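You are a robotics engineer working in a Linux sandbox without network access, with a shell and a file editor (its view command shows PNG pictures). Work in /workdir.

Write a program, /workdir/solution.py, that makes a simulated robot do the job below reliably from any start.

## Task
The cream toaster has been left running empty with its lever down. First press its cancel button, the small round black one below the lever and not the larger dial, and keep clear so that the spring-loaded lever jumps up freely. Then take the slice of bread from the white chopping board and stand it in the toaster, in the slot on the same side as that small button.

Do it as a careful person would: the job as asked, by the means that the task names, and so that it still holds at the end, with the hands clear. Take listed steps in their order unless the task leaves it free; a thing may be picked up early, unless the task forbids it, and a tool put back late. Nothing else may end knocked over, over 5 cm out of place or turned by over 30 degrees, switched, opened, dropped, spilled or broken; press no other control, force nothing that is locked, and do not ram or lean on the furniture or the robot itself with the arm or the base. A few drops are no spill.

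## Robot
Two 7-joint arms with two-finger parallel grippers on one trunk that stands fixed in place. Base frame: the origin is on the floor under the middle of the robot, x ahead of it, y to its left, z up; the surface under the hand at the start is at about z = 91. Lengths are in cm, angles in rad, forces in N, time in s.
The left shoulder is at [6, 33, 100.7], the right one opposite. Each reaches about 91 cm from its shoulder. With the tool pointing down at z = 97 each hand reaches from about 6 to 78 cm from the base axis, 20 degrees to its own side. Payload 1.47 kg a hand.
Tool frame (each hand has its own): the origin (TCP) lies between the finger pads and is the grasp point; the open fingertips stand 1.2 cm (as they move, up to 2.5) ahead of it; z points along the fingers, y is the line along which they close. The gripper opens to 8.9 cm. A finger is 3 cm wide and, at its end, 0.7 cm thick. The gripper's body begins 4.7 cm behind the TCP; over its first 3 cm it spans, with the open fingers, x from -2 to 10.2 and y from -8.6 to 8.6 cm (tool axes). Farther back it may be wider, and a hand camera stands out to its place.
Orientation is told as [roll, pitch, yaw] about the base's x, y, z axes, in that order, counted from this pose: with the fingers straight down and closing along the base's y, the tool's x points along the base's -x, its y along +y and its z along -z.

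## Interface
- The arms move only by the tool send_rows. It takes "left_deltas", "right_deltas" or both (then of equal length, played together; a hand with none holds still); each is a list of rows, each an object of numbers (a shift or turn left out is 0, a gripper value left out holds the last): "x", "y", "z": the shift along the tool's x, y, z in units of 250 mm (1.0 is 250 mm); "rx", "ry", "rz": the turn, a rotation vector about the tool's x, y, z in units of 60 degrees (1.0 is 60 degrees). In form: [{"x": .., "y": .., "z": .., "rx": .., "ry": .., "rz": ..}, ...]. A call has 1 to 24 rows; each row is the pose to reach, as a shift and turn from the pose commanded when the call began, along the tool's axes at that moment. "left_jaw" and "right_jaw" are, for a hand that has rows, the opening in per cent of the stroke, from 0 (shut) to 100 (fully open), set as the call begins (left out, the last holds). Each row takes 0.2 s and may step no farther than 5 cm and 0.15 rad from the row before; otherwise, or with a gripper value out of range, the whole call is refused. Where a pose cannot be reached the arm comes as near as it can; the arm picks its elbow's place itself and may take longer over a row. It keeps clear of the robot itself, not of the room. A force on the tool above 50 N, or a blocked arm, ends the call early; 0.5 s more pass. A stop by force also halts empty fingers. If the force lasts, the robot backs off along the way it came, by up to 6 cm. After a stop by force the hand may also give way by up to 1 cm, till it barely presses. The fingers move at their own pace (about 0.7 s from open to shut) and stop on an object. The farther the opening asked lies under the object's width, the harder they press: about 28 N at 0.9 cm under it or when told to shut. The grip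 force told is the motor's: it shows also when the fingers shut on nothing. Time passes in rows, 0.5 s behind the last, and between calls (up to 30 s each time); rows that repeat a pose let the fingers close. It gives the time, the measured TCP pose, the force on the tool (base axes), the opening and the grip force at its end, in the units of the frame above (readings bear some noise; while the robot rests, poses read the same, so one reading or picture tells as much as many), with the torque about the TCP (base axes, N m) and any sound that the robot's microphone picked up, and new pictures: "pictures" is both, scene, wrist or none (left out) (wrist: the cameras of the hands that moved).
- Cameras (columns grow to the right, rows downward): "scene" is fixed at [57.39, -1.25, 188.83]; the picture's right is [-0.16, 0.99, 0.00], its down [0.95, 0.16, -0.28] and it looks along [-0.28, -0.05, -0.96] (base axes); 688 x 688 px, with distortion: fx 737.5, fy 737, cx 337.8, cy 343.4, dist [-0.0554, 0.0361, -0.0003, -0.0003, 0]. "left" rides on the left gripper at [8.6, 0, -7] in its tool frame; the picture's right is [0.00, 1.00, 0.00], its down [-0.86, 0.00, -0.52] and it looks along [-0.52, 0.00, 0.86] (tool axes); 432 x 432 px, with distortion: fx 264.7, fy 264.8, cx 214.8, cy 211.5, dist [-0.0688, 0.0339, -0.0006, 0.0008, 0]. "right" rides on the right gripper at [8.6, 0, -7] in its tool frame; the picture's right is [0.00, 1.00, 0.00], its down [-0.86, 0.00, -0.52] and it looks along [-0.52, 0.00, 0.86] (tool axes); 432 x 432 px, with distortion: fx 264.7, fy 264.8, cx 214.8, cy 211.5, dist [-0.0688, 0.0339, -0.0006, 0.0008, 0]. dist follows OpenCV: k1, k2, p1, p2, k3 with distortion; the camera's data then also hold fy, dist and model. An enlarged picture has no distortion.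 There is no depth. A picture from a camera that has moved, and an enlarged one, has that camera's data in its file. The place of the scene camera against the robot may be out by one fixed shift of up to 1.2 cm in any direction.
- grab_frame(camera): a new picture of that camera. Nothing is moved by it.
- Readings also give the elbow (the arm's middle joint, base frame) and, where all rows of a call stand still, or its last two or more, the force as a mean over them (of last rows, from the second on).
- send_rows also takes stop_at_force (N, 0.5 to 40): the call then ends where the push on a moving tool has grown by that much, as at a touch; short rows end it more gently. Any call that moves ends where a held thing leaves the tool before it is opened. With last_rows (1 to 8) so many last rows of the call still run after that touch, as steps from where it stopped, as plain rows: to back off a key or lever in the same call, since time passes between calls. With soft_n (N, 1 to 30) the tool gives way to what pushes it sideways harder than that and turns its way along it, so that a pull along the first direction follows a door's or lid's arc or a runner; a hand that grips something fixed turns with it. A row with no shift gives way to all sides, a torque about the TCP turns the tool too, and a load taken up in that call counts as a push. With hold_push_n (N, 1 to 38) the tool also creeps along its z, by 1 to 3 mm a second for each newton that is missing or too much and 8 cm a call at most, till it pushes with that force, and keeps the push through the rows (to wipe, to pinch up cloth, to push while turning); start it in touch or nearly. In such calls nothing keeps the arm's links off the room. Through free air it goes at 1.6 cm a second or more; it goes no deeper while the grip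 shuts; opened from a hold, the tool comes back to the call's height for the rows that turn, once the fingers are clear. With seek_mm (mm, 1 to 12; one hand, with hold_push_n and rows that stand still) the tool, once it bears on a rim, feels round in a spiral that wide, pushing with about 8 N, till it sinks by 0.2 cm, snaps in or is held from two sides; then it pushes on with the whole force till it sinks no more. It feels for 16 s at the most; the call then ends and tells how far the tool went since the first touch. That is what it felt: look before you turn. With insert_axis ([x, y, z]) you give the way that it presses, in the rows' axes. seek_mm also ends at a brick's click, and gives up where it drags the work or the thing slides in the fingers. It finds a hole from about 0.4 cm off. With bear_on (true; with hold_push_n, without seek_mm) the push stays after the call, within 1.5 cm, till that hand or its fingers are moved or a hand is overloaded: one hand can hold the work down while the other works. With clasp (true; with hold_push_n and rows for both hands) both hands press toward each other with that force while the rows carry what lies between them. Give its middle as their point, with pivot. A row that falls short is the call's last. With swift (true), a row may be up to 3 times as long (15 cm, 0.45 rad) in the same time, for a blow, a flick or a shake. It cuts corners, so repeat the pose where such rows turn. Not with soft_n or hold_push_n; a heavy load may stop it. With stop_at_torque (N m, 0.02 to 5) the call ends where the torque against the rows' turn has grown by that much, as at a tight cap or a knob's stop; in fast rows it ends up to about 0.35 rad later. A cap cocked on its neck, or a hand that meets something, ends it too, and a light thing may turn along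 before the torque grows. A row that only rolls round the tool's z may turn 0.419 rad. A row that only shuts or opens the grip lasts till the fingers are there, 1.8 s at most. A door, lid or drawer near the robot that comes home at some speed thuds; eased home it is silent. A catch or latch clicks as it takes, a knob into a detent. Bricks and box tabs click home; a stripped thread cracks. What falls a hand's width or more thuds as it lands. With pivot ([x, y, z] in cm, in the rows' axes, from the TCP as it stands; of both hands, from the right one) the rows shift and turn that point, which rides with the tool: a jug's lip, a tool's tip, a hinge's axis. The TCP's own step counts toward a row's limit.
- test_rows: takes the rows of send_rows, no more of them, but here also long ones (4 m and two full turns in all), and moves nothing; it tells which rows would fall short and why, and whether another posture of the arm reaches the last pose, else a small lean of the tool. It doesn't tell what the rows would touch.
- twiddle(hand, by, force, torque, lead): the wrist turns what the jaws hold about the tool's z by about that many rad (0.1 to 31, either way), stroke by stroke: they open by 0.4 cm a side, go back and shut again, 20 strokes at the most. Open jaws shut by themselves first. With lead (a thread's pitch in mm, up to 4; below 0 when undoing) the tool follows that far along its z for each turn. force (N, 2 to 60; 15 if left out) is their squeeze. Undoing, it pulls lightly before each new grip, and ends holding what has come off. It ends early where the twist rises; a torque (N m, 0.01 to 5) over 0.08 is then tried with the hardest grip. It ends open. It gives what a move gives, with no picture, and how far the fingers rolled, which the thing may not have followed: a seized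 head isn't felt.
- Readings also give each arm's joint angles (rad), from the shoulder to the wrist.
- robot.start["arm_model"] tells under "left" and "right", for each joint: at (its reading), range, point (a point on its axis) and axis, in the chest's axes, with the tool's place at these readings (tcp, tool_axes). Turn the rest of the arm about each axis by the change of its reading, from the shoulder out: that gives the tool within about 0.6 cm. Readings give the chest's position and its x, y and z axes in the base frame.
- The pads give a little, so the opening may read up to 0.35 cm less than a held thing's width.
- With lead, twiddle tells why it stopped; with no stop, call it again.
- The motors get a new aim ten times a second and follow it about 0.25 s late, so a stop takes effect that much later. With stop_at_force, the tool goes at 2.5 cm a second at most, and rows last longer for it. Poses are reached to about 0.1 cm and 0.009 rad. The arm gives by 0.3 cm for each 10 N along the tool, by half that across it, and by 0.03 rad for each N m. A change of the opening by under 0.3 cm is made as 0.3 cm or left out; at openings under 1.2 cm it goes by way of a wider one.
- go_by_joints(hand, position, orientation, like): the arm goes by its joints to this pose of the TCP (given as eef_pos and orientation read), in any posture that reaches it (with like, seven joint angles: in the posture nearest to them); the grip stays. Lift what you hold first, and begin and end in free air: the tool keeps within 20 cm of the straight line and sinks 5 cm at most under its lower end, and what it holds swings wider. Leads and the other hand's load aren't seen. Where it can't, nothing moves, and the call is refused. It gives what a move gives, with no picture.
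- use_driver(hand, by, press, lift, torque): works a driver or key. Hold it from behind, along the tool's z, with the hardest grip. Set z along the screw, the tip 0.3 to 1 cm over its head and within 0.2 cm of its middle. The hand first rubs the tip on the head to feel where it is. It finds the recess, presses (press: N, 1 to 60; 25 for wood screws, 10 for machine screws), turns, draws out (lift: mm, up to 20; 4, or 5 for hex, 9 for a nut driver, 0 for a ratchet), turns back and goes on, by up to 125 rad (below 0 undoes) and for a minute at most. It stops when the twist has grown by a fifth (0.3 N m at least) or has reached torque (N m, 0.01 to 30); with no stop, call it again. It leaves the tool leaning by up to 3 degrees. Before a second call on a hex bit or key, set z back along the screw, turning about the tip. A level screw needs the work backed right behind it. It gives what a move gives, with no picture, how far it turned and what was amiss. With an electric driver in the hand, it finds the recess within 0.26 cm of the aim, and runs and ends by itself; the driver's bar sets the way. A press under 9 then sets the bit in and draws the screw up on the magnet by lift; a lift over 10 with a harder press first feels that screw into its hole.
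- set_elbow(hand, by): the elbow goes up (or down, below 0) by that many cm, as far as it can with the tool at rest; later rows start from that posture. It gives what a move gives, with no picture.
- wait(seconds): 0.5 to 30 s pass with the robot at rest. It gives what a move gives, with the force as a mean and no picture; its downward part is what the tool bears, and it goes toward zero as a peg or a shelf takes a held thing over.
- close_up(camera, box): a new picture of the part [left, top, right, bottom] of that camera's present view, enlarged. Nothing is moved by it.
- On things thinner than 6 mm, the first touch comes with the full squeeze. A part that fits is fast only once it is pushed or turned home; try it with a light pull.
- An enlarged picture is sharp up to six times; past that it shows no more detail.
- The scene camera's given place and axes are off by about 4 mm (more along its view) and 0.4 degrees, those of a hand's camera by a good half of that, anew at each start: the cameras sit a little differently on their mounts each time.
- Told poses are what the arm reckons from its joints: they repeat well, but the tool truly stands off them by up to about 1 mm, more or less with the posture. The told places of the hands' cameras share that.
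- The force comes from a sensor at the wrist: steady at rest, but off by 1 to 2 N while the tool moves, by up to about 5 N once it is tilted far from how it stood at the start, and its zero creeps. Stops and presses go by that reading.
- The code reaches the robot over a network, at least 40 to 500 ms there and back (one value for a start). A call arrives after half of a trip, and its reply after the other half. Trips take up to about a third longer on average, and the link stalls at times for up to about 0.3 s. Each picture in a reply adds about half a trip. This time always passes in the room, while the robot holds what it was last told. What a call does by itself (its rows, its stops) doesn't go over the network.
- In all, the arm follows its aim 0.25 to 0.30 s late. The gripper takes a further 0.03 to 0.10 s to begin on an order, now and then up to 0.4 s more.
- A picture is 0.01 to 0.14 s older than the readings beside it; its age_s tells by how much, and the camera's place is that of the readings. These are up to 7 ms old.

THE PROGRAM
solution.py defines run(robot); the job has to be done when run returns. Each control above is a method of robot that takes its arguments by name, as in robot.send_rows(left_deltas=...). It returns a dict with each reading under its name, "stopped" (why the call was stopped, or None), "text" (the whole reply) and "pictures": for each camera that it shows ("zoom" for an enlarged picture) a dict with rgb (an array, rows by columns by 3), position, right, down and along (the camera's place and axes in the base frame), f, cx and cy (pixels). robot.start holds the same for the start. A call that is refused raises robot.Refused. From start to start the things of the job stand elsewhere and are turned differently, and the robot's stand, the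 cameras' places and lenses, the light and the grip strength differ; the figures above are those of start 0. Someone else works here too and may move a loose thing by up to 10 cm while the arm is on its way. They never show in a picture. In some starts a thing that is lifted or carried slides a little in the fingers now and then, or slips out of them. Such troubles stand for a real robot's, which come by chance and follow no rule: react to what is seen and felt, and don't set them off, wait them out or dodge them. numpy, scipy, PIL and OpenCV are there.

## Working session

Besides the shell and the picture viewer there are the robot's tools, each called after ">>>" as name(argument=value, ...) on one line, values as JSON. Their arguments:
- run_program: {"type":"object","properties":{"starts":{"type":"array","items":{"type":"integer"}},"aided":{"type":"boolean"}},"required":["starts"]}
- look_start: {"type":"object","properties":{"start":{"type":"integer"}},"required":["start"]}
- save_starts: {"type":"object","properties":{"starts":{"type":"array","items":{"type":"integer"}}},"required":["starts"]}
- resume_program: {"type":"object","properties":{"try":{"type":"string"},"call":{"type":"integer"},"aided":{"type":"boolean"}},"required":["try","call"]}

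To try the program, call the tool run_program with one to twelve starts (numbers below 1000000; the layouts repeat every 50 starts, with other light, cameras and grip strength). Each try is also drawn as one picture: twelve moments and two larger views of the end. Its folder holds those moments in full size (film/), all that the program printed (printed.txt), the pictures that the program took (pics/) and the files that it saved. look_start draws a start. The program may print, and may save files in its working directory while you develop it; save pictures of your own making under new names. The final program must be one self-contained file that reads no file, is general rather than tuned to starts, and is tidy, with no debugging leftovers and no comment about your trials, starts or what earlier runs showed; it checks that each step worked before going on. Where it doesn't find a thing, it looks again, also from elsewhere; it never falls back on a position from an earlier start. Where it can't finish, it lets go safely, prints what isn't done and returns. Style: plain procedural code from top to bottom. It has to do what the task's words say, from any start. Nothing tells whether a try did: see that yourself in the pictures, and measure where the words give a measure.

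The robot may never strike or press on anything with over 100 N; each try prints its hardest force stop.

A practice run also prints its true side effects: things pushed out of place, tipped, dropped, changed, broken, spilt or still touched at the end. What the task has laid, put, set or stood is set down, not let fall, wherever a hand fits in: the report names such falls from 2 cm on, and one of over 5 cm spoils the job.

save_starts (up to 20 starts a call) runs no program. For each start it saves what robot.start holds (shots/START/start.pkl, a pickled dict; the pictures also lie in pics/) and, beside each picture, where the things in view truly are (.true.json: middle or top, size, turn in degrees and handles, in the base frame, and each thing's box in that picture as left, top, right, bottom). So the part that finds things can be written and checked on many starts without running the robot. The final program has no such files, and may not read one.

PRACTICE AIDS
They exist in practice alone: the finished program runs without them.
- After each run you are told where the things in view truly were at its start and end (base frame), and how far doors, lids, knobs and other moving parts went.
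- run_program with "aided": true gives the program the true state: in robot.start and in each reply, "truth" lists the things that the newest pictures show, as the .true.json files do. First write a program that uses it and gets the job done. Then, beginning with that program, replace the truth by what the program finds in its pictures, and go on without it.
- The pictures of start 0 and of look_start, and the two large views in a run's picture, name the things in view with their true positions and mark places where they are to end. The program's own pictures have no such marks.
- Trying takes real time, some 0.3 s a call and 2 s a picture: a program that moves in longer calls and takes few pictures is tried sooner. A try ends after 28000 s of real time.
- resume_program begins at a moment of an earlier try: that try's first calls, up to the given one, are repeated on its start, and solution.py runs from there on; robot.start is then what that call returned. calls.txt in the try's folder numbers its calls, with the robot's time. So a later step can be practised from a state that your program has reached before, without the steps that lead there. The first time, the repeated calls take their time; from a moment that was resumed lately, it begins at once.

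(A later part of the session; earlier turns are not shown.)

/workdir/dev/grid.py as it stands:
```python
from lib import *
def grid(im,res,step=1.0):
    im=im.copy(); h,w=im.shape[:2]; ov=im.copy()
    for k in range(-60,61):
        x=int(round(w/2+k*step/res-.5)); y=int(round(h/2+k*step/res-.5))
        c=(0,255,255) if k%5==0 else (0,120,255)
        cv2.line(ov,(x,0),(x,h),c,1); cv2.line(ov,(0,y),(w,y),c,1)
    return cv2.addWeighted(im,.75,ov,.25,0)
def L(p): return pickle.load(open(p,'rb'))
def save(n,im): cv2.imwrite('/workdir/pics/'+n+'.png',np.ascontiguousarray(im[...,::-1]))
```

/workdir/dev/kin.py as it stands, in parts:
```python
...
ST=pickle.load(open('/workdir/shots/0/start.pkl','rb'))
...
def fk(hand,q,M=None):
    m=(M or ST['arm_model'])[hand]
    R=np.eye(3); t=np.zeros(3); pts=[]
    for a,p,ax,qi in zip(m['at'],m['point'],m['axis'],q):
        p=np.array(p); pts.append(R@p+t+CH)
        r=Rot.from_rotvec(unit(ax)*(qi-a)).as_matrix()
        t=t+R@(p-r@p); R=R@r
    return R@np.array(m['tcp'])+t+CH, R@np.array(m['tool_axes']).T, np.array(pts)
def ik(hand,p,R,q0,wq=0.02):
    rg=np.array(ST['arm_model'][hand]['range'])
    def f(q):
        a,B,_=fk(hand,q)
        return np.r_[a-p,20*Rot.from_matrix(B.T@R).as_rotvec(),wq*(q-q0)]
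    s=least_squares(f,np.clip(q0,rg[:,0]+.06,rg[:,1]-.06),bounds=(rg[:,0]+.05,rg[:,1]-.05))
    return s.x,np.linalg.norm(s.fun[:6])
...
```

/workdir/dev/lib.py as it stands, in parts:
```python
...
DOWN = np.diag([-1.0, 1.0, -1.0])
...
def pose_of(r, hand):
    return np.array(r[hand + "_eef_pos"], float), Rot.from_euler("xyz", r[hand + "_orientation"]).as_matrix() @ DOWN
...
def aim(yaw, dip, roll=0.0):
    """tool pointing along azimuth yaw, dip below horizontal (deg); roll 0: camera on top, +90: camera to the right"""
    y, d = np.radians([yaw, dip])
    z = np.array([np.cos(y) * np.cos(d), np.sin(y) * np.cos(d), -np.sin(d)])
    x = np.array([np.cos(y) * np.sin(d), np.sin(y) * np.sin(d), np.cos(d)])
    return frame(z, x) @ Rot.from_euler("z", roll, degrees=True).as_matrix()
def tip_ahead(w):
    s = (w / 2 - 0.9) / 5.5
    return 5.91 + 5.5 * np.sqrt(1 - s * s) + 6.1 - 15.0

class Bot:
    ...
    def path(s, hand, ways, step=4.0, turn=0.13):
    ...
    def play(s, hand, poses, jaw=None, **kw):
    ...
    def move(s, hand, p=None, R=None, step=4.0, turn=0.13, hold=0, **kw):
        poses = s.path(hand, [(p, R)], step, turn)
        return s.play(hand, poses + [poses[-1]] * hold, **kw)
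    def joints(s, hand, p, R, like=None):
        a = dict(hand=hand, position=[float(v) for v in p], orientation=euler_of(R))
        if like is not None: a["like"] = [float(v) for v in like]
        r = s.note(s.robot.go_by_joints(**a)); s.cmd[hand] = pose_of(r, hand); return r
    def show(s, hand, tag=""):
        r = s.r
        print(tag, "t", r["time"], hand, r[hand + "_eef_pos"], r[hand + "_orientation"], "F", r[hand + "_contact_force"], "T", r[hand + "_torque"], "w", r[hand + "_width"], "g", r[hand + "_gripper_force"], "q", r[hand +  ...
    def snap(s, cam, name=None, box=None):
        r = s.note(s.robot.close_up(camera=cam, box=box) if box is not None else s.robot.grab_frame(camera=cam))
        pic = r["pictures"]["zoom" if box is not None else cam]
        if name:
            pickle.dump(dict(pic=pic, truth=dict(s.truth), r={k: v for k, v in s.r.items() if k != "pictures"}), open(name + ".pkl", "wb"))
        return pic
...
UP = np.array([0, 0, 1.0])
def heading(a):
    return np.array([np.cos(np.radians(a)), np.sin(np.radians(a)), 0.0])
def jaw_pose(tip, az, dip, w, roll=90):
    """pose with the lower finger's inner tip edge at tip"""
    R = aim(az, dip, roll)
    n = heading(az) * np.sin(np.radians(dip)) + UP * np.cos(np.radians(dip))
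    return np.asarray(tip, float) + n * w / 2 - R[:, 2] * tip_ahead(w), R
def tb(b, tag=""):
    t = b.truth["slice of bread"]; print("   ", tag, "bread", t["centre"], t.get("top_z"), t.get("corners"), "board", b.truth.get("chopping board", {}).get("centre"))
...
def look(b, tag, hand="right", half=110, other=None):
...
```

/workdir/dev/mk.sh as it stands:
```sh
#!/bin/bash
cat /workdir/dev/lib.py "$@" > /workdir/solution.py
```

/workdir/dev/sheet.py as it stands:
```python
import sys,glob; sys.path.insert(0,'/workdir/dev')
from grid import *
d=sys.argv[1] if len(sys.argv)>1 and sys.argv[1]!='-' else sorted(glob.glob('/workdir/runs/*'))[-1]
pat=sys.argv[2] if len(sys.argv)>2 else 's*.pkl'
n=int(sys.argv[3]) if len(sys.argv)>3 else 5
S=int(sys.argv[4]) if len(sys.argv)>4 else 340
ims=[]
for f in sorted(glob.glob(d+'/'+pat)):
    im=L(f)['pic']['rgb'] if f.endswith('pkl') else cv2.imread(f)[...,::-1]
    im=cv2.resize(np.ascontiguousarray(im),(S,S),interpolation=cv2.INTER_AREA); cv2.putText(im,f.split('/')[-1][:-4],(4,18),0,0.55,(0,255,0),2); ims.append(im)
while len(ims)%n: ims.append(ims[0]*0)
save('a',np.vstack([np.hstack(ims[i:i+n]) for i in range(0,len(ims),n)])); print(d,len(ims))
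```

```bash
cd /workdir/dev; cat > k1.py <<'E'
from kin import *
np.set_printoptions(precision=2,suppress=True)
print(ST['arm_model']['right']['range']); print(ST['arm_model']['left']['range'])
print(fk('right',np.zeros(7))[2])
rng=np.random.default_rng(0)
rg=np.array(ST['arm_model']['right']['range'])
for x,y in [(58.2,12.8),(58.2,22.8),(63.2,22.8)]:
  for dip in (20,35,50,65,80):
    for roll in (0,180):
      best=None
      R=aim(0,dip,roll); p=np.array([x-2,y,121])
      for k in range(6):
        q,e=ik('right',p,R,rng.uniform(rg[:,0],rg[:,1]),wq=0.001)
        if best is None or e<best[1]: best=(q,e)
      print(x,y,dip,roll,best[0],round(best[1],2))
E
python3 k1.py
```

```text
[[-3.05433, 3.05433], [-2.02458, 2.05949], [-3.05433, 3.05433], [-0.05236, 3.15905], [-3.05433, 3.05433], [-1.65806, 3.10669], [-3.05433, 3.05433]]
[[-3.05433, 3.05433], [-2.02458, 2.05949], [-3.05433, 3.05433], [-0.05236, 3.15905], [-3.05433, 3.05433], [-1.65806, 3.10669], [-3.05433, 3.05433]]
[[  6.   -33.   100.7 ]
 [  6.   -33.   100.7 ]
 [  6.   -33.   130.  ]
 [ 11.25 -33.   130.  ]
 [  3.5  -33.   164.24]
 [  3.5  -33.   164.24]
 [ -4.1  -33.   173.94]]
58.2 12.8 20 0 [ 0.26  1.56  2.24  1.63 -3.    2.05  0.99] 0.0
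58.2 12.8 20 180 [ 1.07  0.23 -0.14  1.54 -1.24  0.91 -1.6 ] 0.0
58.2 12.8 35 0 [ 0.08  0.89  1.72  1.31 -1.9   1.7   1.32] 0.0
58.2 12.8 35 180 [ 1.03  0.29 -0.13  1.34 -0.84  1.   -1.94] 0.0
58.2 12.8 50 0 [0.88 1.47 3.   1.   2.67 2.15 0.53] 0.0
58.2 12.8 50 180 [ 0.95  0.92  3.   -0.    2.72  1.78 -2.43] 1.07
58.2 12.8 65 0 [ 0.96  0.76 -0.41  0.4   0.    1.63  0.7 ] 1.25
58.2 12.8 65 180 [-2.37 -1.08 -0.42  0.4  -3.    2.07 -2.41] 1.26
58.2 12.8 80 0 [ 0.83  0.74 -0.17  0.4   0.    1.71  0.71] 4.41
58.2 12.8 80 180 [ 0.82  1.09  3.    0.4   3.    2.15 -2.46] 4.91
58.2 22.8 20 0 [-1.43 -1.09  1.58  1.09  0.34  0.8   0.84] 0.0
58.2 22.8 20 180 [-1.61 -0.71  2.28  1.08 -0.59  0.85 -1.88] 0.0
58.2 22.8 35 0 [0.89 1.32 2.54 0.61 3.   1.81 0.85] 0.0
58.2 22.8 35 180 [-2.01 -0.8   2.89  0.57 -0.63  1.25 -2.1 ] 0.0
58.2 22.8 50 0 [-1.99 -0.89  2.48  0.4   0.    1.36  0.82] 2.44
58.2 22.8 50 180 [-1.99 -0.89  2.48  0.4   0.    1.36 -2.32] 2.44
58.2 22.8 65 0 [-2.09 -0.83  2.71  0.4   0.01  1.44  0.8 ] 5.26
58.2 22.8 65 180 [ 1.05  0.83 -0.42  0.4   0.    1.44 -2.34] 5.26
58.2 22.8 80 0 [-2.21 -0.8   2.95  0.4   0.02  1.51  0.81] 8.11
58.2 22.8 80 180 [ 0.93  0.8  -0.18  0.4   0.    1.51 -2.33] 8.12
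63.2 22.8 20 0 [ 0.58  1.    1.32  0.8  -2.17  1.47  1.28] 0.0
63.2 22.8 20 180 [ 0.59  0.96  1.23  0.79 -2.09  1.43 -1.84] 0.0
63.2 22.8 35 0 [ 1.14  0.98 -0.84  0.4   0.    1.16  0.86] 1.25
63.2 22.8 35 180 [-2.   -0.98  2.3   0.4   0.    1.16 -2.28] 1.25
63.2 22.8 50 0 [ 1.07  0.91 -0.62  0.4   0.    1.25  0.79] 3.96
63.2 22.8 50 180 [-2.07 -0.91  2.52  0.4   0.01  1.25 -2.35] 3.96
63.2 22.8 65 0 [-2.16 -0.86  2.74  0.4   0.01  1.33  0.76] 6.84
63.2 22.8 65 180 [ 0.98  0.86 -0.4   0.4   0.    1.33 -2.38] 6.85
63.2 22.8 80 0 [-2.34 -0.83 -3.    0.4  -0.26  1.42  0.82] 9.8
63.2 22.8 80 180 [ 0.87  0.83 -0.17  0.4   0.    1.41 -2.37] 9.8
```

```bash
cd /workdir/dev; cat > k2.py <<'E'
from kin import *
np.set_printoptions(precision=2,suppress=True)
q0=np.array([0.857, -0.239, -0.222, 1.52, -0.056, 1.855, -2.515])
for H in [(44,-29.5),(44,-18),(48,-6),(54,-14),(60,-13),(60,-20)]:
  for az in (-25,-40,-55):
    R=aim(az,25,180); p=np.array([H[0],H[1],101.])-4*heading(az)
    q=q0.copy()
    for d in (70,50,25):
        q,e=ik('left',p,aim(az,d,180),q,wq=0.01)
    P=fk('left',q)[2]
    print(H,az,q,round(e,2),'elbow',P[3].round(0),'wrist',P[4].round(0))
    if az==-40:
        for d,z in ((60,106),(90,110),(115,112)):
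            q,e=ik('left',np.array([p[0]-3,p[1]+3,z]),aim(az,d,180),q,wq=0.01); print('      pitch',d,q,round(e,2))
        for a in (100,60,30,0):
            q,e=ik('left',np.array([p[0]-3,p[1]+6,122]),aim(a,65,0),q,wq=0.01); print('      yaw',a,q,round(e,2))
E
python3 k2.py
```

```text
(44, -29.5) -25 [ 1.49  0.41 -0.37  1.75 -1.46  0.56 -1.2 ] 0.0 elbow [  9.  17. 126.] wrist [ 24. -12. 114.]
(44, -29.5) -40 [ 1.14  0.33 -0.1   1.81 -1.88  0.32 -1.07] 0.0 elbow [ 12.  20. 127.] wrist [ 29.  -8. 115.]
      pitch 60 [ 0.76  0.27  0.41  1.64 -0.44  0.81 -2.48] 0.0
      pitch 90 [ 1.06  0.86  0.    0.4  -0.    1.83 -2.78] 1.27
      pitch 115 [ 0.94  0.86  0.23  0.4   0.    1.98 -2.71] 8.22
      yaw 100 [ 0.69  0.95  1.95  0.6  -1.57  2.3  -3.  ] 11.74
      yaw 60 [ 0.48  1.09  2.17  1.11 -1.57  2.31 -3.  ] 17.73
      yaw 30 [ 0.38  1.15  2.22  1.4  -1.57  2.28 -3.  ] 24.52
      yaw 0 [-1.73 -0.96  1.16  0.46 -1.76 -1.61 -2.46] 9.75
(44, -29.5) -55 [ 0.16  0.52  0.93  1.81 -2.24  0.29 -1.23] 0.0 elbow [ 22.  26. 125.] wrist [ 35.  -5. 114.]
(44, -18) -25 [ 1.15  0.07 -0.07  2.15 -1.76  0.59 -1.04] 0.0 elbow [  9.  27. 130.] wrist [ 24.  -2. 115.]
(44, -18) -40 [ 0.95  0.04 -0.02  2.15 -2.23  0.27 -0.79] 0.0 elbow [ 10.  28. 130.] wrist [ 29.   2. 116.]
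      pitch 60 [ 1.23 -0.09 -0.23  2.07 -0.27  0.68 -2.67] 0.0
      pitch 90 [ 1.09  0.3  -0.17  1.28  0.05  1.56 -2.91] 0.0
      pitch 115 [ 0.86  0.81  0.18  0.4  -0.    2.24 -2.83] 3.06
      yaw 100 [ 0.53  0.97  2.15  0.71 -1.57  2.59 -3.  ] 7.34
      yaw 60 [ 0.47  1.23  2.51  1.18 -1.57  2.76 -3.  ] 14.0
      yaw 30 [ 0.64  1.4   2.78  1.31 -1.37  3.06 -3.  ] 19.26
      yaw 0 [ 0.68  1.47  2.86  1.4  -0.96  3.06 -3.  ] 23.97
(44, -18) -55 [ 1.1   0.13 -0.23  2.44 -0.17 -0.57 -3.  ] 0.0 elbow [ 11.  26. 129.] wrist [ 28.   7. 105.]
(48, -6) -25 [ 0.95 -0.16 -0.14  2.39 -2.06  0.4  -0.9 ] 0.0 elbow [  7.  33. 130.] wrist [ 28.  10. 116.]
(48, -6) -40 [ 2.11 -0.82 -1.3   2.46 -2.28  0.62 -1.45] 0.0 elbow [ 21.  48. 122.] wrist [ 33.  16. 112.]
      pitch 60 [ 2.28 -1.04 -1.04  2.2  -1.23  1.27 -2.28] 0.0
      pitch 90 [ 2.75 -0.89 -1.25  1.53 -0.87  1.85 -2.48] 0.0
      pitch 115 [ 3.   -0.75 -1.6   1.17 -0.58  2.09 -2.62] 3.47
      yaw 100 [ 3.   -0.86 -1.09  1.17 -1.01  2.4  -3.  ] 7.37
      yaw 60 [ 3.   -1.14 -0.75  1.53 -1.15  2.52 -3.  ] 15.02
      yaw 30 [ 3.   -1.25 -0.63  1.73 -1.08  2.58 -3.  ] 22.33
      yaw 0 [ 3.   -1.34 -0.53  1.84 -0.86  2.7  -3.  ] 30.05
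(48, -6) -55 [ 2.13 -1.23 -1.42  2.42 -2.18  0.51 -2.06] 0.0 elbow [ 25.  53. 111.] wrist [ 38.  21. 108.]
(54, -14) -25 [ 0.97  0.15 -0.15  2.04 -1.96  0.37 -0.97] 0.0 elbow [ 12.  26. 129.] wrist [ 34.   2. 115.]
(54, -14) -40 [-0.5   0.51  1.35  2.07 -2.29  0.41 -1.22] 0.0 elbow [ 22.  36. 126.] wrist [ 39.   8. 114.]
      pitch 60 [-0.53  0.89  1.81  1.87 -1.22  1.17 -2.34] 0.0
      pitch 90 [ 0.12  0.92  1.59  0.98 -1.01  1.94 -2.63] 0.0
      pitch 115 [ 0.71  0.83  0.24  0.4  -0.13  2.16 -3.  ] 5.22
      yaw 100 [ 0.29  1.03  2.18  0.86 -1.57  2.5  -3.  ] 10.69
      yaw 60 [ 0.24  1.25  2.47  1.26 -1.57  2.65 -3.  ] 18.51
      yaw 30 [ 0.48  1.44  2.82  1.32 -1.33  3.06 -3.  ] 23.98
      yaw 0 [ 0.54  1.5   2.92  1.37 -0.87  3.06 -3.  ] 28.55
(54, -14) -55 [-0.65  1.13  1.56  2.07 -2.19  0.45 -2.  ] 0.0 elbow [ 30.  45. 113.] wrist [ 44.  13. 109.]
(60, -13) -25 [ 0.77  0.27 -0.06  1.88 -2.03  0.27 -0.96] 0.0 elbow [ 15.  24. 128.] wrist [ 40.   3. 115.]
(60, -13) -40 [ 0.87  0.33 -0.2   2.16 -0.1  -0.48 -3.  ] 0.0 elbow [ 16.  23. 127.] wrist [ 38.   7. 105.]
      pitch 60 [-0.    0.18  0.75  1.81 -0.21  0.68 -3.  ] 0.0
      pitch 90 [ 0.51  0.83  0.68  0.5  -0.51  1.89 -3.  ] 0.0
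      pitch 115 [ 0.55  0.87  0.66  0.4  -0.5   2.09 -3.  ] 7.35
      yaw 100 [ 0.18  1.04  2.13  0.9  -1.57  2.37 -3.  ] 13.4
      yaw 60 [ 0.08  1.19  2.31  1.31 -1.57  2.42 -3.  ] 21.62
      yaw 30 [ 0.43  1.46  2.85  1.31 -1.36  3.06 -3.  ] 27.89
      yaw 0 [ 0.48  1.52  2.95  1.34 -0.88  3.06 -3.  ] 32.42
(60, -13) -55 [-0.6   1.2   1.5   1.91 -2.06  0.39 -2.22] 0.0 elbow [ 32.  44. 111.] wrist [ 49.  14. 107.]
(60, -20) -25 [ 1.04  0.43 -0.28  1.7  -1.76  0.26 -1.12] 0.0 elbow [ 16.  19. 125.] wrist [ 40.  -3. 114.]
(60, -20) -40 [ 0.11  0.53  0.73  1.7  -2.18  0.25 -1.24] 0.0 elbow [ 24.  28. 124.] wrist [ 45.   2. 114.]
      pitch 60 [-0.18  0.8   1.45  1.52 -1.1   1.09 -2.48] 0.0
      pitch 90 [ 0.71  0.88  0.31  0.4  -0.25  1.78 -3.  ] 2.43
      pitch 115 [ 0.71  0.86  0.25  0.4  -0.15  1.94 -3.  ] 9.87
      yaw 100 [ 0.3   1.01  2.01  0.82 -1.57  2.23 -3.  ] 14.88
      yaw 60 [ 0.1   1.07  2.09  1.28 -1.57  2.15 -3.  ] 22.45
      yaw 30 [-2.03 -1.02  0.98  0.46 -1.61 -1.61 -2.26] 12.41
      yaw 0 [-2.06 -0.98  1.1   0.46 -1.57 -1.55 -2.72] 9.67
(60, -20) -55 [-0.35  1.11  1.38  1.73 -2.07  0.36 -2.1 ] 0.0 elbow [ 33.  37. 113.] wrist [ 49.   7. 108.]
```

```bash
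cd /workdir; cat > dev/e11.py <<'E'

def run(robot):
    b = Bot(robot)
    az = 90; u = heading(az); v = heading(az - 90)
    dip = 34
    p, R = pose_of(b.r, "right")
    tip = p - jaw_pose([0, 0, 0], az, dip, 2.0)[0]
    print(tip)
    w = 0.88
    b.move("right", *jaw_pose(tip + 0.3 * UP + 0.1 * u, az, dip, w), jaw=w, hold=3)
    tip = tip + 0.3 * UP
    b.play("right", b.path("right", [jaw_pose(tip + 2 * UP + 0.6 * u, az, dip, w), jaw_pose(tip + 5 * UP + 3 * u, az, 55, w), jaw_pose(tip + 9.5 * UP + 8 * u, az, 90, w), jaw_pose(tip + 12.5 * UP + 9 * u, az, 90, w)], step=0.7, turn=0.07))
    look(b, "lift", other="left")
    a = -35; h = heading(a); n = heading(a + 90)
    H = np.array([48.5, -6, 105.0])     # right fingertips
    R = aim(a, 90, 0)
    b.move("right", H + tip_ahead(w) * UP, R, step=1.5, turn=0.08); b.show("right")
    RL = aim(a, 22, 0)
    G = H - 1.5 * h - 5.75 * h + 3.0 * h - 4.5 * UP
    b.joints("left", G - RL[:, 2] * 14, RL, like=[1.1, 0, -0.1, 2.3, 0, -0.4, 0.3]); b.show("left")
    b.move("left", jaw=5.0, hold=1)
    look(b, "far", "left", 150)
    b.move("left", G - RL[:, 2] * 7, RL); b.show("left"); look(b, "mid", "left", 150, other="right")
    b.move("left", G - RL[:, 2] * tip_ahead(1.1), RL, step=1.0); b.show("left"); look(b, "in", "left", 150, other="right")
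    b.snap("scene", "sc")
E
dev/mk.sh dev/e11.py
```

```text
(no output)
```

>>> resume_program(try="011_start6", call=17, aided=true)

```text
start 6: the program ran to its end; ended at 48 s after 19 calls; force stops 0; side effects: bread slice1 is still touched; picture: runs/015_start6/film.png
truly, at the start (base frame, cm): toaster cancel button middle [44.5, 23.0, 94.8], slid to -0.0 (shut 0.0, open 0.2); slice of bread middle [47.6, -5.9, 92.6]; left toaster slot top [58.2, 22.8, 95.5], turned 0.0 degrees; toaster browning dial middle [44.1, 17.0, 94.8], turned to 100.0 degrees (shut 0.0, open 250.0); chopping board middle [57.5, -5.9, 91.4], turned 87.0 degrees; toaster lever middle [55.1, 20.0, 96.1], slid to 7.52 (shut 0.0, open 7.6); toaster middle [58.2, 20.0, 100.5], turned -90.0 degrees
truly, at the end (base frame, cm): slice of bread middle [48.0, -5.2, 100.4]; left toaster slot top [58.2, 22.8, 95.5], turned 0.0 degrees; chopping board middle [57.5, -5.9, 91.4], turned 87.0 degrees; toaster browning dial middle [44.1, 17.0, 94.8], turned to 100.0 degrees (shut 0.0, open 250.0); toaster lever middle [55.1, 20.0, 96.1], slid to 7.52 (shut 0.0, open 7.6); toaster middle [58.2, 20.0, 100.5], turned -90.0 degrees
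truly, parts that move: toaster cancel button slides from 0 (shut) to 2 (open) mm: -0 at the start, -0 to -0 on the way, -0 at the end; toaster browning dial turns from 0 (shut) to 250 (open) degrees: 100 at the start, 100 to 100 on the way, 100 at the end; toaster lever slides from 0 (shut) to 76 (open) mm: 75.2 at the start, 75.2 to 75.2 on the way, 75.2 at the end
[ 49.08       -18.99906233  92.03789664]
lift       [49.11, -9.6, 107.41] F [0.6, -0.1, -0.9] w 0.85 g 1.2 | bread [48.2, -9.3, 100.2] 105.7
 t 36.5 right [48.52, -6.08, 107.55] [-0.002, 0.0, 2.529] F [0.3, 0.1, -0.5] T [-0.02, 0.04, 0.01] w 0.85 g 1.3 q [0.585, 0.086, -0.023, 1.63, 0.003, 1.428, 1.175]
 t 40.6 left [34.39, 3.93, 105.67] [-0.005, 1.19, 2.529] F [-0.2, -0.3, 0.0] T [0.0, -0.01, 0.03] w 8.87 g 0.1 q [0.337, -0.813, 0.478, 3.035, -0.187, -0.332, 0.518]
far        [34.39, 3.91, 105.69] F [-0.1, -0.2, 0.0] w 5.0 g 0.1 | bread [48.0, -5.3, 100.4] 105.9
 t 43.9 left [39.67, 0.04, 103.22] [0.014, 1.185, 2.544] F [-0.1, -0.2, 0.2] T [0.02, 0.01, 0.01] w 5.0 g 0.0 q [-0.079, -0.489, 0.862, 2.862, -0.07, -0.562, 0.443]
mid        [39.67, 0.04, 103.22] F [-0.1, -0.2, 0.2] w 5.0 g 0.0 | bread [48.0, -5.2, 100.4] 105.9
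 t 46.6 left [43.09, -2.34, 101.51] [0.016, 1.185, 2.538] F [0.0, -0.2, 0.0] T [0.02, 0.0, 0.01] w 5.0 g 0.1 q [-0.436, -0.3, 1.239, 2.738, 0.072, -0.651, 0.274]
in         [43.09, -2.34, 101.51] F [0.0, -0.2, 0.0] w 5.0 g 0.1 | bread [48.0, -5.2, 100.4] 105.9
```

```bash
cd /workdir; python3 dev/sheet.py - 's*.png' 4 400; ls runs/015_start6 runs/015_start6/pics
```

```text
/workdir/runs/015_start6 8
runs/015_start6:
calls.txt
film
film.png
pics
printed.txt
s00_lift.png
s00_lift_o.png
s01_far.png
s02_mid.png
s02_mid_o.png
s03_in.png
s03_in_o.png
sc.pkl
solution.py

runs/015_start6/pics:
027_zoom.json
027_zoom.png
028_left.json
028_left.png
029_zoom.json
029_zoom.png
034_zoom.json
034_zoom.png
036_zoom.json
036_zoom.png
037_right.json
037_right.png
038_zoom.json
038_zoom.png
041_zoom.json
041_zoom.png
042_right.json
042_right.png
043_zoom.json
043_zoom.png
044_scene.json
044_scene.png
```

View /workdir/pics/a.png

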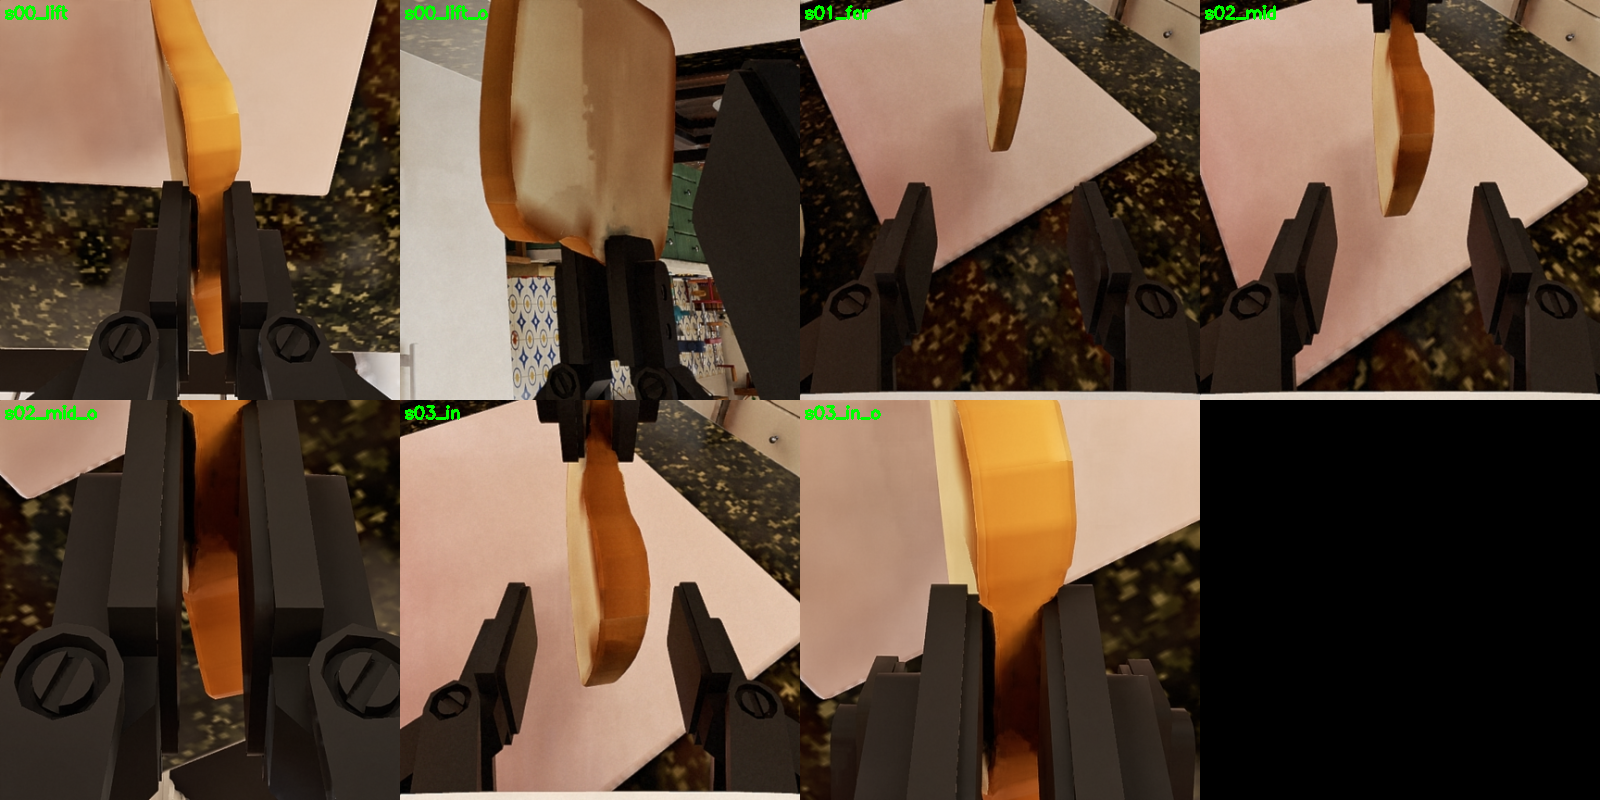

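View /workdir/runs/015_start6/film.png

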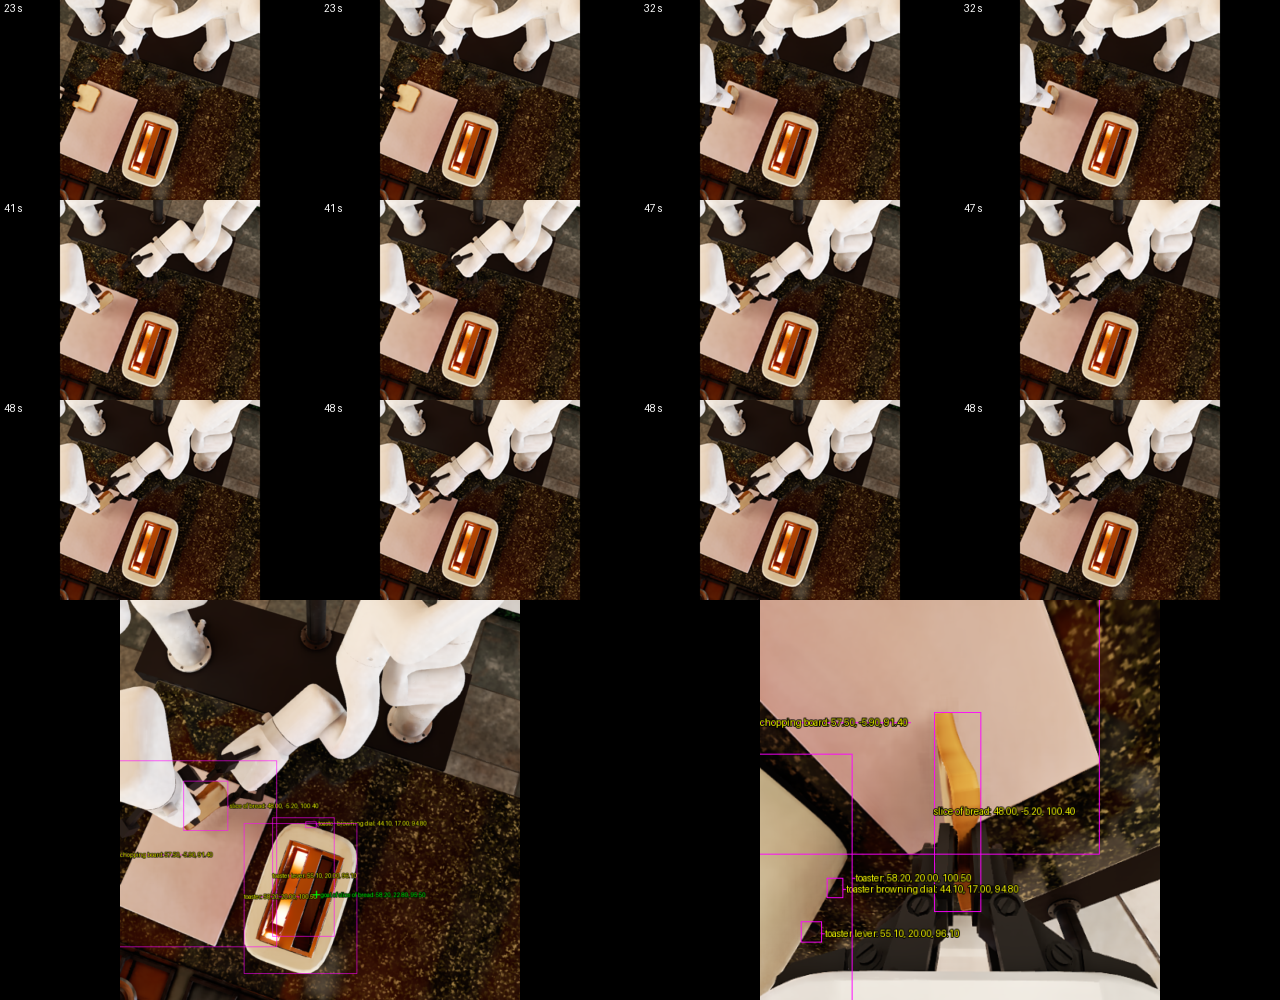

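```bash
cd /workdir; cat > dev/e12.py <<'E'

def run(robot):
    b = Bot(robot)
    a = -35; h = heading(a); n = heading(a + 90)
    p, RL = b.cmd["left"]
    p = p + 0.7 * h + 0.4 * n
    b.move("left", p, RL, jaw=2.0, hold=3); look(b, "w200", "left", 150)
    b.move("left", jaw=1.1, hold=3); look(b, "w110", "left", 150); b.show("right")
    b.move("right", jaw=3.0, hold=2); look(b, "rel", "left", 150)
    b.move("right", b.cmd["right"][0] + 5 * UP + 3 * h); look(b, "rup", "left", 150)
    b.move("right", [50, -30, 112], aim(55, 45, 0))
    look(b, "side", "left", 150, other="right")
    tip = p + RL[:, 2] * 2.5
    for d, up, back in ((50, 3, 2), (80, 6, 6), (112, 8, 10)):
        R = aim(a, d, 0)
        b.move("left", tip + up * UP - back * h - R[:, 2] * 2.5, R, step=1.5, turn=0.08); b.show("left")
        look(b, "d%d" % d, "left", 150); b.snap("right", "side%d" % d)
E
dev/mk.sh dev/e12.py; tail -12 runs/015_start6/calls.txt
```

```text
25 40.6 s go_by_joints
26 42.2 s send_rows
27 42.4 s close_up
28 43.9 s send_rows
29 44.1 s close_up
30 44.4 s grab_frame
31 44.8 s close_up
32 46.6 s send_rows
33 46.9 s close_up
34 47.2 s grab_frame
35 47.5 s close_up
36 47.8 s grab_frame
```

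>>> resume_program(try="015_start6", call=32, aided=true)

```text
start 6: the program ran to its end; ended at 67 s after 21 calls; force stops 0; side effects: bread slice1 is still touched; picture: runs/016_start6/film.png
truly, at the start (base frame, cm): toaster cancel button middle [44.5, 23.0, 94.8], slid to -0.0 (shut 0.0, open 0.2); slice of bread middle [47.6, -5.9, 92.6]; left toaster slot top [58.2, 22.8, 95.5], turned 0.0 degrees; toaster browning dial middle [44.1, 17.0, 94.8], turned to 100.0 degrees (shut 0.0, open 250.0); chopping board middle [57.5, -5.9, 91.4], turned 87.0 degrees; toaster lever middle [55.1, 20.0, 96.1], slid to 7.52 (shut 0.0, open 7.6); toaster middle [58.2, 20.0, 100.5], turned -90.0 degrees
truly, at the end (base frame, cm): slice of bread middle [37.4, 2.1, 105.6]; left toaster slot top [58.2, 22.8, 95.5], turned 0.0 degrees; toaster browning dial middle [44.1, 17.0, 94.8], turned to 100.0 degrees (shut 0.0, open 250.0); chopping board middle [57.5, -5.9, 91.4], turned 87.0 degrees; toaster lever middle [55.1, 20.0, 96.1], slid to 7.52 (shut 0.0, open 7.6); toaster middle [58.2, 20.0, 100.5], turned -90.0 degrees; island chest top drawer middle [51.0, -6.6, 78.5], slid to 0.0 (shut 0.0, open 44.0)
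truly, parts that move: toaster cancel button slides from 0 (shut) to 2 (open) mm: -0 at the start, -0 to -0 on the way, -0 at the end; toaster browning dial turns from 0 (shut) to 250 (open) degrees: 100 at the start, 100 to 100 on the way, 100 at the end; toaster lever slides from 0 (shut) to 76 (open) mm: 75.2 at the start, 75.2 to 75.2 on the way, 75.2 at the end; island chest top drawer slides from 0 (shut) to 440 (open) mm: 0 at the start, 0 to 0 on the way, 0 at the end; island chest second drawer slides from 0 (shut) to 440 (open) mm: 0 at the start, 0 to 0 on the way, 0 at the end
w200       [43.89, -2.4, 101.47] F [-0.1, -0.2, 0.0] w 2.0 g 0.0 | bread [48.1, -5.2, 100.4] 105.9
w110       [43.89, -2.4, 101.46] F [-0.1, -0.1, 0.1] w 1.12 g 0.9 | bread [48.1, -5.2, 100.4] 105.9
 t 50.4 right [48.52, -6.05, 107.56] [-0.002, 0.0, 2.531] F [0.5, 0.1, -0.7] T [-0.02, 0.06, 0.0] w 0.85 g 0.7 q [0.585, 0.084, -0.023, 1.63, 0.003, 1.426, 1.173]
rel        [43.89, -2.4, 101.45] F [0.0, -0.1, -0.4] w 1.12 g 1.1 | bread [47.9, -5.3, 99.8] 105.2
rup        [43.9, -2.39, 101.45] F [0.0, -0.1, -0.4] w 1.12 g 1.3 | bread [47.9, -5.3, 99.7] 105.2
side       [43.9, -2.38, 101.45] F [0.0, 0.1, -0.5] w 1.12 g 1.1 | bread [47.9, -5.3, 99.6] 105.2
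 t 61.1 left [42.84, -1.69, 105.51] [-0.009, 0.693, 2.526] F [-0.2, -0.1, -0.7] T [0.01, -0.03, 0.01] w 1.12 g 1.4 q [0.517, -0.337, 0.248, 2.419, -0.091, 0.367, 0.241]
d50        [42.84, -1.69, 105.51] F [-0.2, -0.1, -0.7] w 1.12 g 1.4 | bread [45.8, -3.8, 101.6] 108.4
 t 63.9 left [40.48, -0.07, 109.06] [-0.004, 0.178, 2.531] F [-0.3, -0.2, -0.4] T [0.03, -0.04, 0.0] w 1.12 g 0.7 q [0.55, -0.15, 0.209, 1.895, 0.002, 1.218, 0.15]
d80        [40.48, -0.07, 109.06] F [-0.3, -0.2, -0.4] w 1.12 g 0.7 | bread [41.7, -1.0, 103.9] 110.8
 t 66.7 left [38.26, 1.47, 110.84] [0.0, -0.382, 2.536] F [-0.2, -0.2, -0.6] T [0.03, -0.02, -0.02] w 1.12 g 1.0 q [0.567, 0.291, 0.225, 1.244, 0.009, 1.991, 0.194]
d112       [38.26, 1.47, 110.84] F [-0.2, -0.2, -0.6] w 1.12 g 1.0 | bread [37.4, 2.1, 105.6] 111.7
```

```bash
cd /workdir; python3 dev/sheet.py - 's*.p[nk][gl]' 4 400
```

```text
/workdir/runs/016_start6 12
```

View /workdir/pics/a.png

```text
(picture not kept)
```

```bash
cd /workdir; cat > dev/e13.py <<'E'

def run(robot):
    b = Bot(robot)
    def tr(n): return np.array(b.truth[n]["centre"], float)
    T = tr("toaster")
    b.move("right", [33, -24, 120], DOWN)
    b.move("left", [T[0] - 22, T[1], 120], aim(0, 85, 180), jaw=8.9); b.show("left"); b.snap("left", "t_top")
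    T = tr("toaster")
    b.move("left", [T[0] - 23, T[1], 102], aim(0, 72, 180)); b.show("left"); b.snap("left", "t_front")
    B = np.array(b.truth["toaster cancel button"]["handles"][0])
    R = aim(-15, 56, 180)
    def at(P): return P - R[:, 2] * tip_ahead(0) + R[:, 0] * 1.5
    b.move("left", at(B + [-2.5, 0, 0]), R, jaw=0); b.snap("left", "t_near")
    b.move("left", at(B + [-0.8, 0, 0]), R)
    r = b.move("left", at(B + [0.8, 0, 0]), R, step=0.1, stop_at_force=3.5); print(r["text"][-300:]); b.show("left"); print(pose_of(r, "left")[0] - at(B))
    b.move("left", at(B + [-3, 0, 0]), R)
    b.move("left", [T[0] - 23, T[1], 102], aim(0, 72, 180), jaw=8.9); b.snap("left", "t_after"); print("lever", b.truth["toaster lever"]["now"])
    b.move("left", [T[0] - 22, T[1], 120], aim(0, 85, 180)); b.snap("left", "t_top2"); b.snap("scene", "scene2")
    br = tr("slice of bread")
    az = 87; u = heading(az); v = heading(az - 90)
    R = aim(az, 90, 90); w = 3.0
    b.joints("right", [br[0] - 1, br[1] - 3, 111], R, like=[0, 0, 0, 2.0, 0.2, 1.2, 0.2]); b.show("right"); b.snap("right", "b_top"); tb(b)
    br = tr("slice of bread"); bo = tr("chopping board")
    edge = bo @ u - 12.5
    shift = (edge - 2.2) - (br @ u - 5.0)
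    p = np.array([br[0], br[1] + 1.0, 93.2 + tip_ahead(w) - 0.2])
    b.move("right", p + UP, R, jaw=w); b.snap("right", "b_near"); tb(b)
    b.move("right", p, R, step=0.4); b.show("right")
    b.move("right", p + shift * u, R, step=1.0)
    b.move("right", b.cmd["right"][0] + 12 * UP, jaw=None); b.move("right", jaw=8.9); b.snap("right", "b_top2"); tb(b)
    br = tr("slice of bread")
    e = br - 5.0 * u + 1.0 * v; e[2] = 91
    w = 3.0; dip = 34
    b.move("right", *jaw_pose(e - 1.5 * u + UP * 5, az, dip, w), jaw=w); b.show("right")
    b.move("right", *jaw_pose(e - 1.2 * u + UP * 1.3, az, dip, w))
    b.move("right", *jaw_pose(e - 1.2 * u + UP * 0.2, az, dip, w), step=0.1, stop_at_force=2.0)
    p, R = pose_of(b.r, "right")
    h = (p - jaw_pose(e - 1.2 * u, az, dip, w)[0])[2]
    print("tip height at touch", h); b.snap("right", "b_floor"); tb(b)
    tip = e + h * UP + 1.0 * u
    b.move("right", *jaw_pose(tip, az, dip, w), step=0.4); b.snap("right", "b_under"); tb(b)
    b.move("right", *jaw_pose(tip + 0.3 * UP, az, dip, 2.0), jaw=2.0, hold=2)
    w = 0.88; tip = tip + 0.6 * UP + 0.1 * u
    b.move("right", *jaw_pose(tip, az, dip, w), jaw=w, hold=3); b.show("right")
    b.play("right", b.path("right", [jaw_pose(tip + 2 * UP + 0.6 * u, az, dip, w), jaw_pose(tip + 5 * UP + 3 * u, az, 55, w), jaw_pose(tip + 9.5 * UP + 8 * u, az, 90, w), jaw_pose(tip + 12.5 * UP + 9 * u, az, 90, w)], step=0.7, turn=0.07))
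    b.snap("right", "b_lift"); tb(b); b.show("right")
    a = -35; h = heading(a); n = heading(a + 90)
    H = np.array([max(47, bo[0] - 9), bo[1] - 1, 105.0])
    b.move("right", H + tip_ahead(w) * UP, aim(a, 90, 0), step=1.5, turn=0.08); b.show("right")
    RL = aim(a, 28, 0)
    G = H - 1.0 * h - 5.75 * h + 3.0 * h - 4.5 * UP
    b.joints("left", G - RL[:, 2] * 10, RL, like=[0.9, 0, 0, 2.4, 0, -0.3, 0.3]); b.show("left")
    b.snap("left", "h_far"); tb(b)
    br = tr("slice of bread"); G = br - 2.75 * h + 0.3 * UP
    b.move("left", G - RL[:, 2] * tip_ahead(1.1), RL, step=1.5, jaw=4.5); b.show("left")
    b.move("left", jaw=1.05, hold=4); b.show("left"); b.snap("left", "h_both")
    b.move("right", jaw=3.5, hold=2)
    b.move("right", b.cmd["right"][0] + 6 * UP + 2 * h); b.snap("left", "h_left"); tb(b)
    b.move("right", [38, -42, 115], aim(-10, 90, 0))
    def lp(tip, R): return np.asarray(tip, float) - R[:, 2] * tip_ahead(1.1), R
    b.play("left", b.path("left", [lp(G + 6 * UP - 3 * h, aim(a, 60, 0)), lp([38, 0, 118], aim(a, 90, 0)), lp([38, 8, 121], aim(-110, 90, 0)), lp([40, 12, 121], aim(-180, 90, 0))], step=2.0, turn=0.1)); b.show("left"); b.snap("left", "c_turn"); tb(b)
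    T = tr("toaster"); S = np.array([T[0], T[1] + 2.8, 0])
    RL = aim(0, 68, 180)
    b.move("left", *lp(S + [-12, 0, 122], RL), step=2.0, turn=0.1); b.show("left"); b.snap("left", "c_before"); tb(b)
    b.move("left", *lp(S + [0, 0, 120.5], RL), step=2.0, turn=0.1); b.show("left"); b.snap("left", "c_over"); tb(b)
    b.move("right", [S[0] - 12, S[1] - 27, 118], aim(60, 0, 0)); b.show("right"); b.snap("right", "c_side")
    b.move("left", *lp(S + [0, 0, 117], RL), step=0.5); b.show("left"); b.snap("left", "c_in1"); tb(b)
    b.move("left", *lp(S + [0, 0, 113], RL), step=0.5); b.show("left"); b.snap("left", "c_in2"); tb(b)
    b.move("left", *lp(S + [0, 0, 111.4], RL), step=0.3); b.show("left"); b.snap("left", "c_in3"); tb(b); b.snap("right", "c_side2")
    b.move("left", jaw=4.0, hold=3)
    b.move("left", b.cmd["left"][0] + [-4, 0, 8]); b.snap("left", "d_out"); tb(b); b.snap("right", "d_side")
    b.move("left", [T[0] - 22, T[1], 120], aim(0, 85, 180), jaw=8.9); b.snap("left", "d_top"); tb(b); b.snap("scene", "d_scene")
E
dev/mk.sh dev/e13.py
```

```text
(no output)
```

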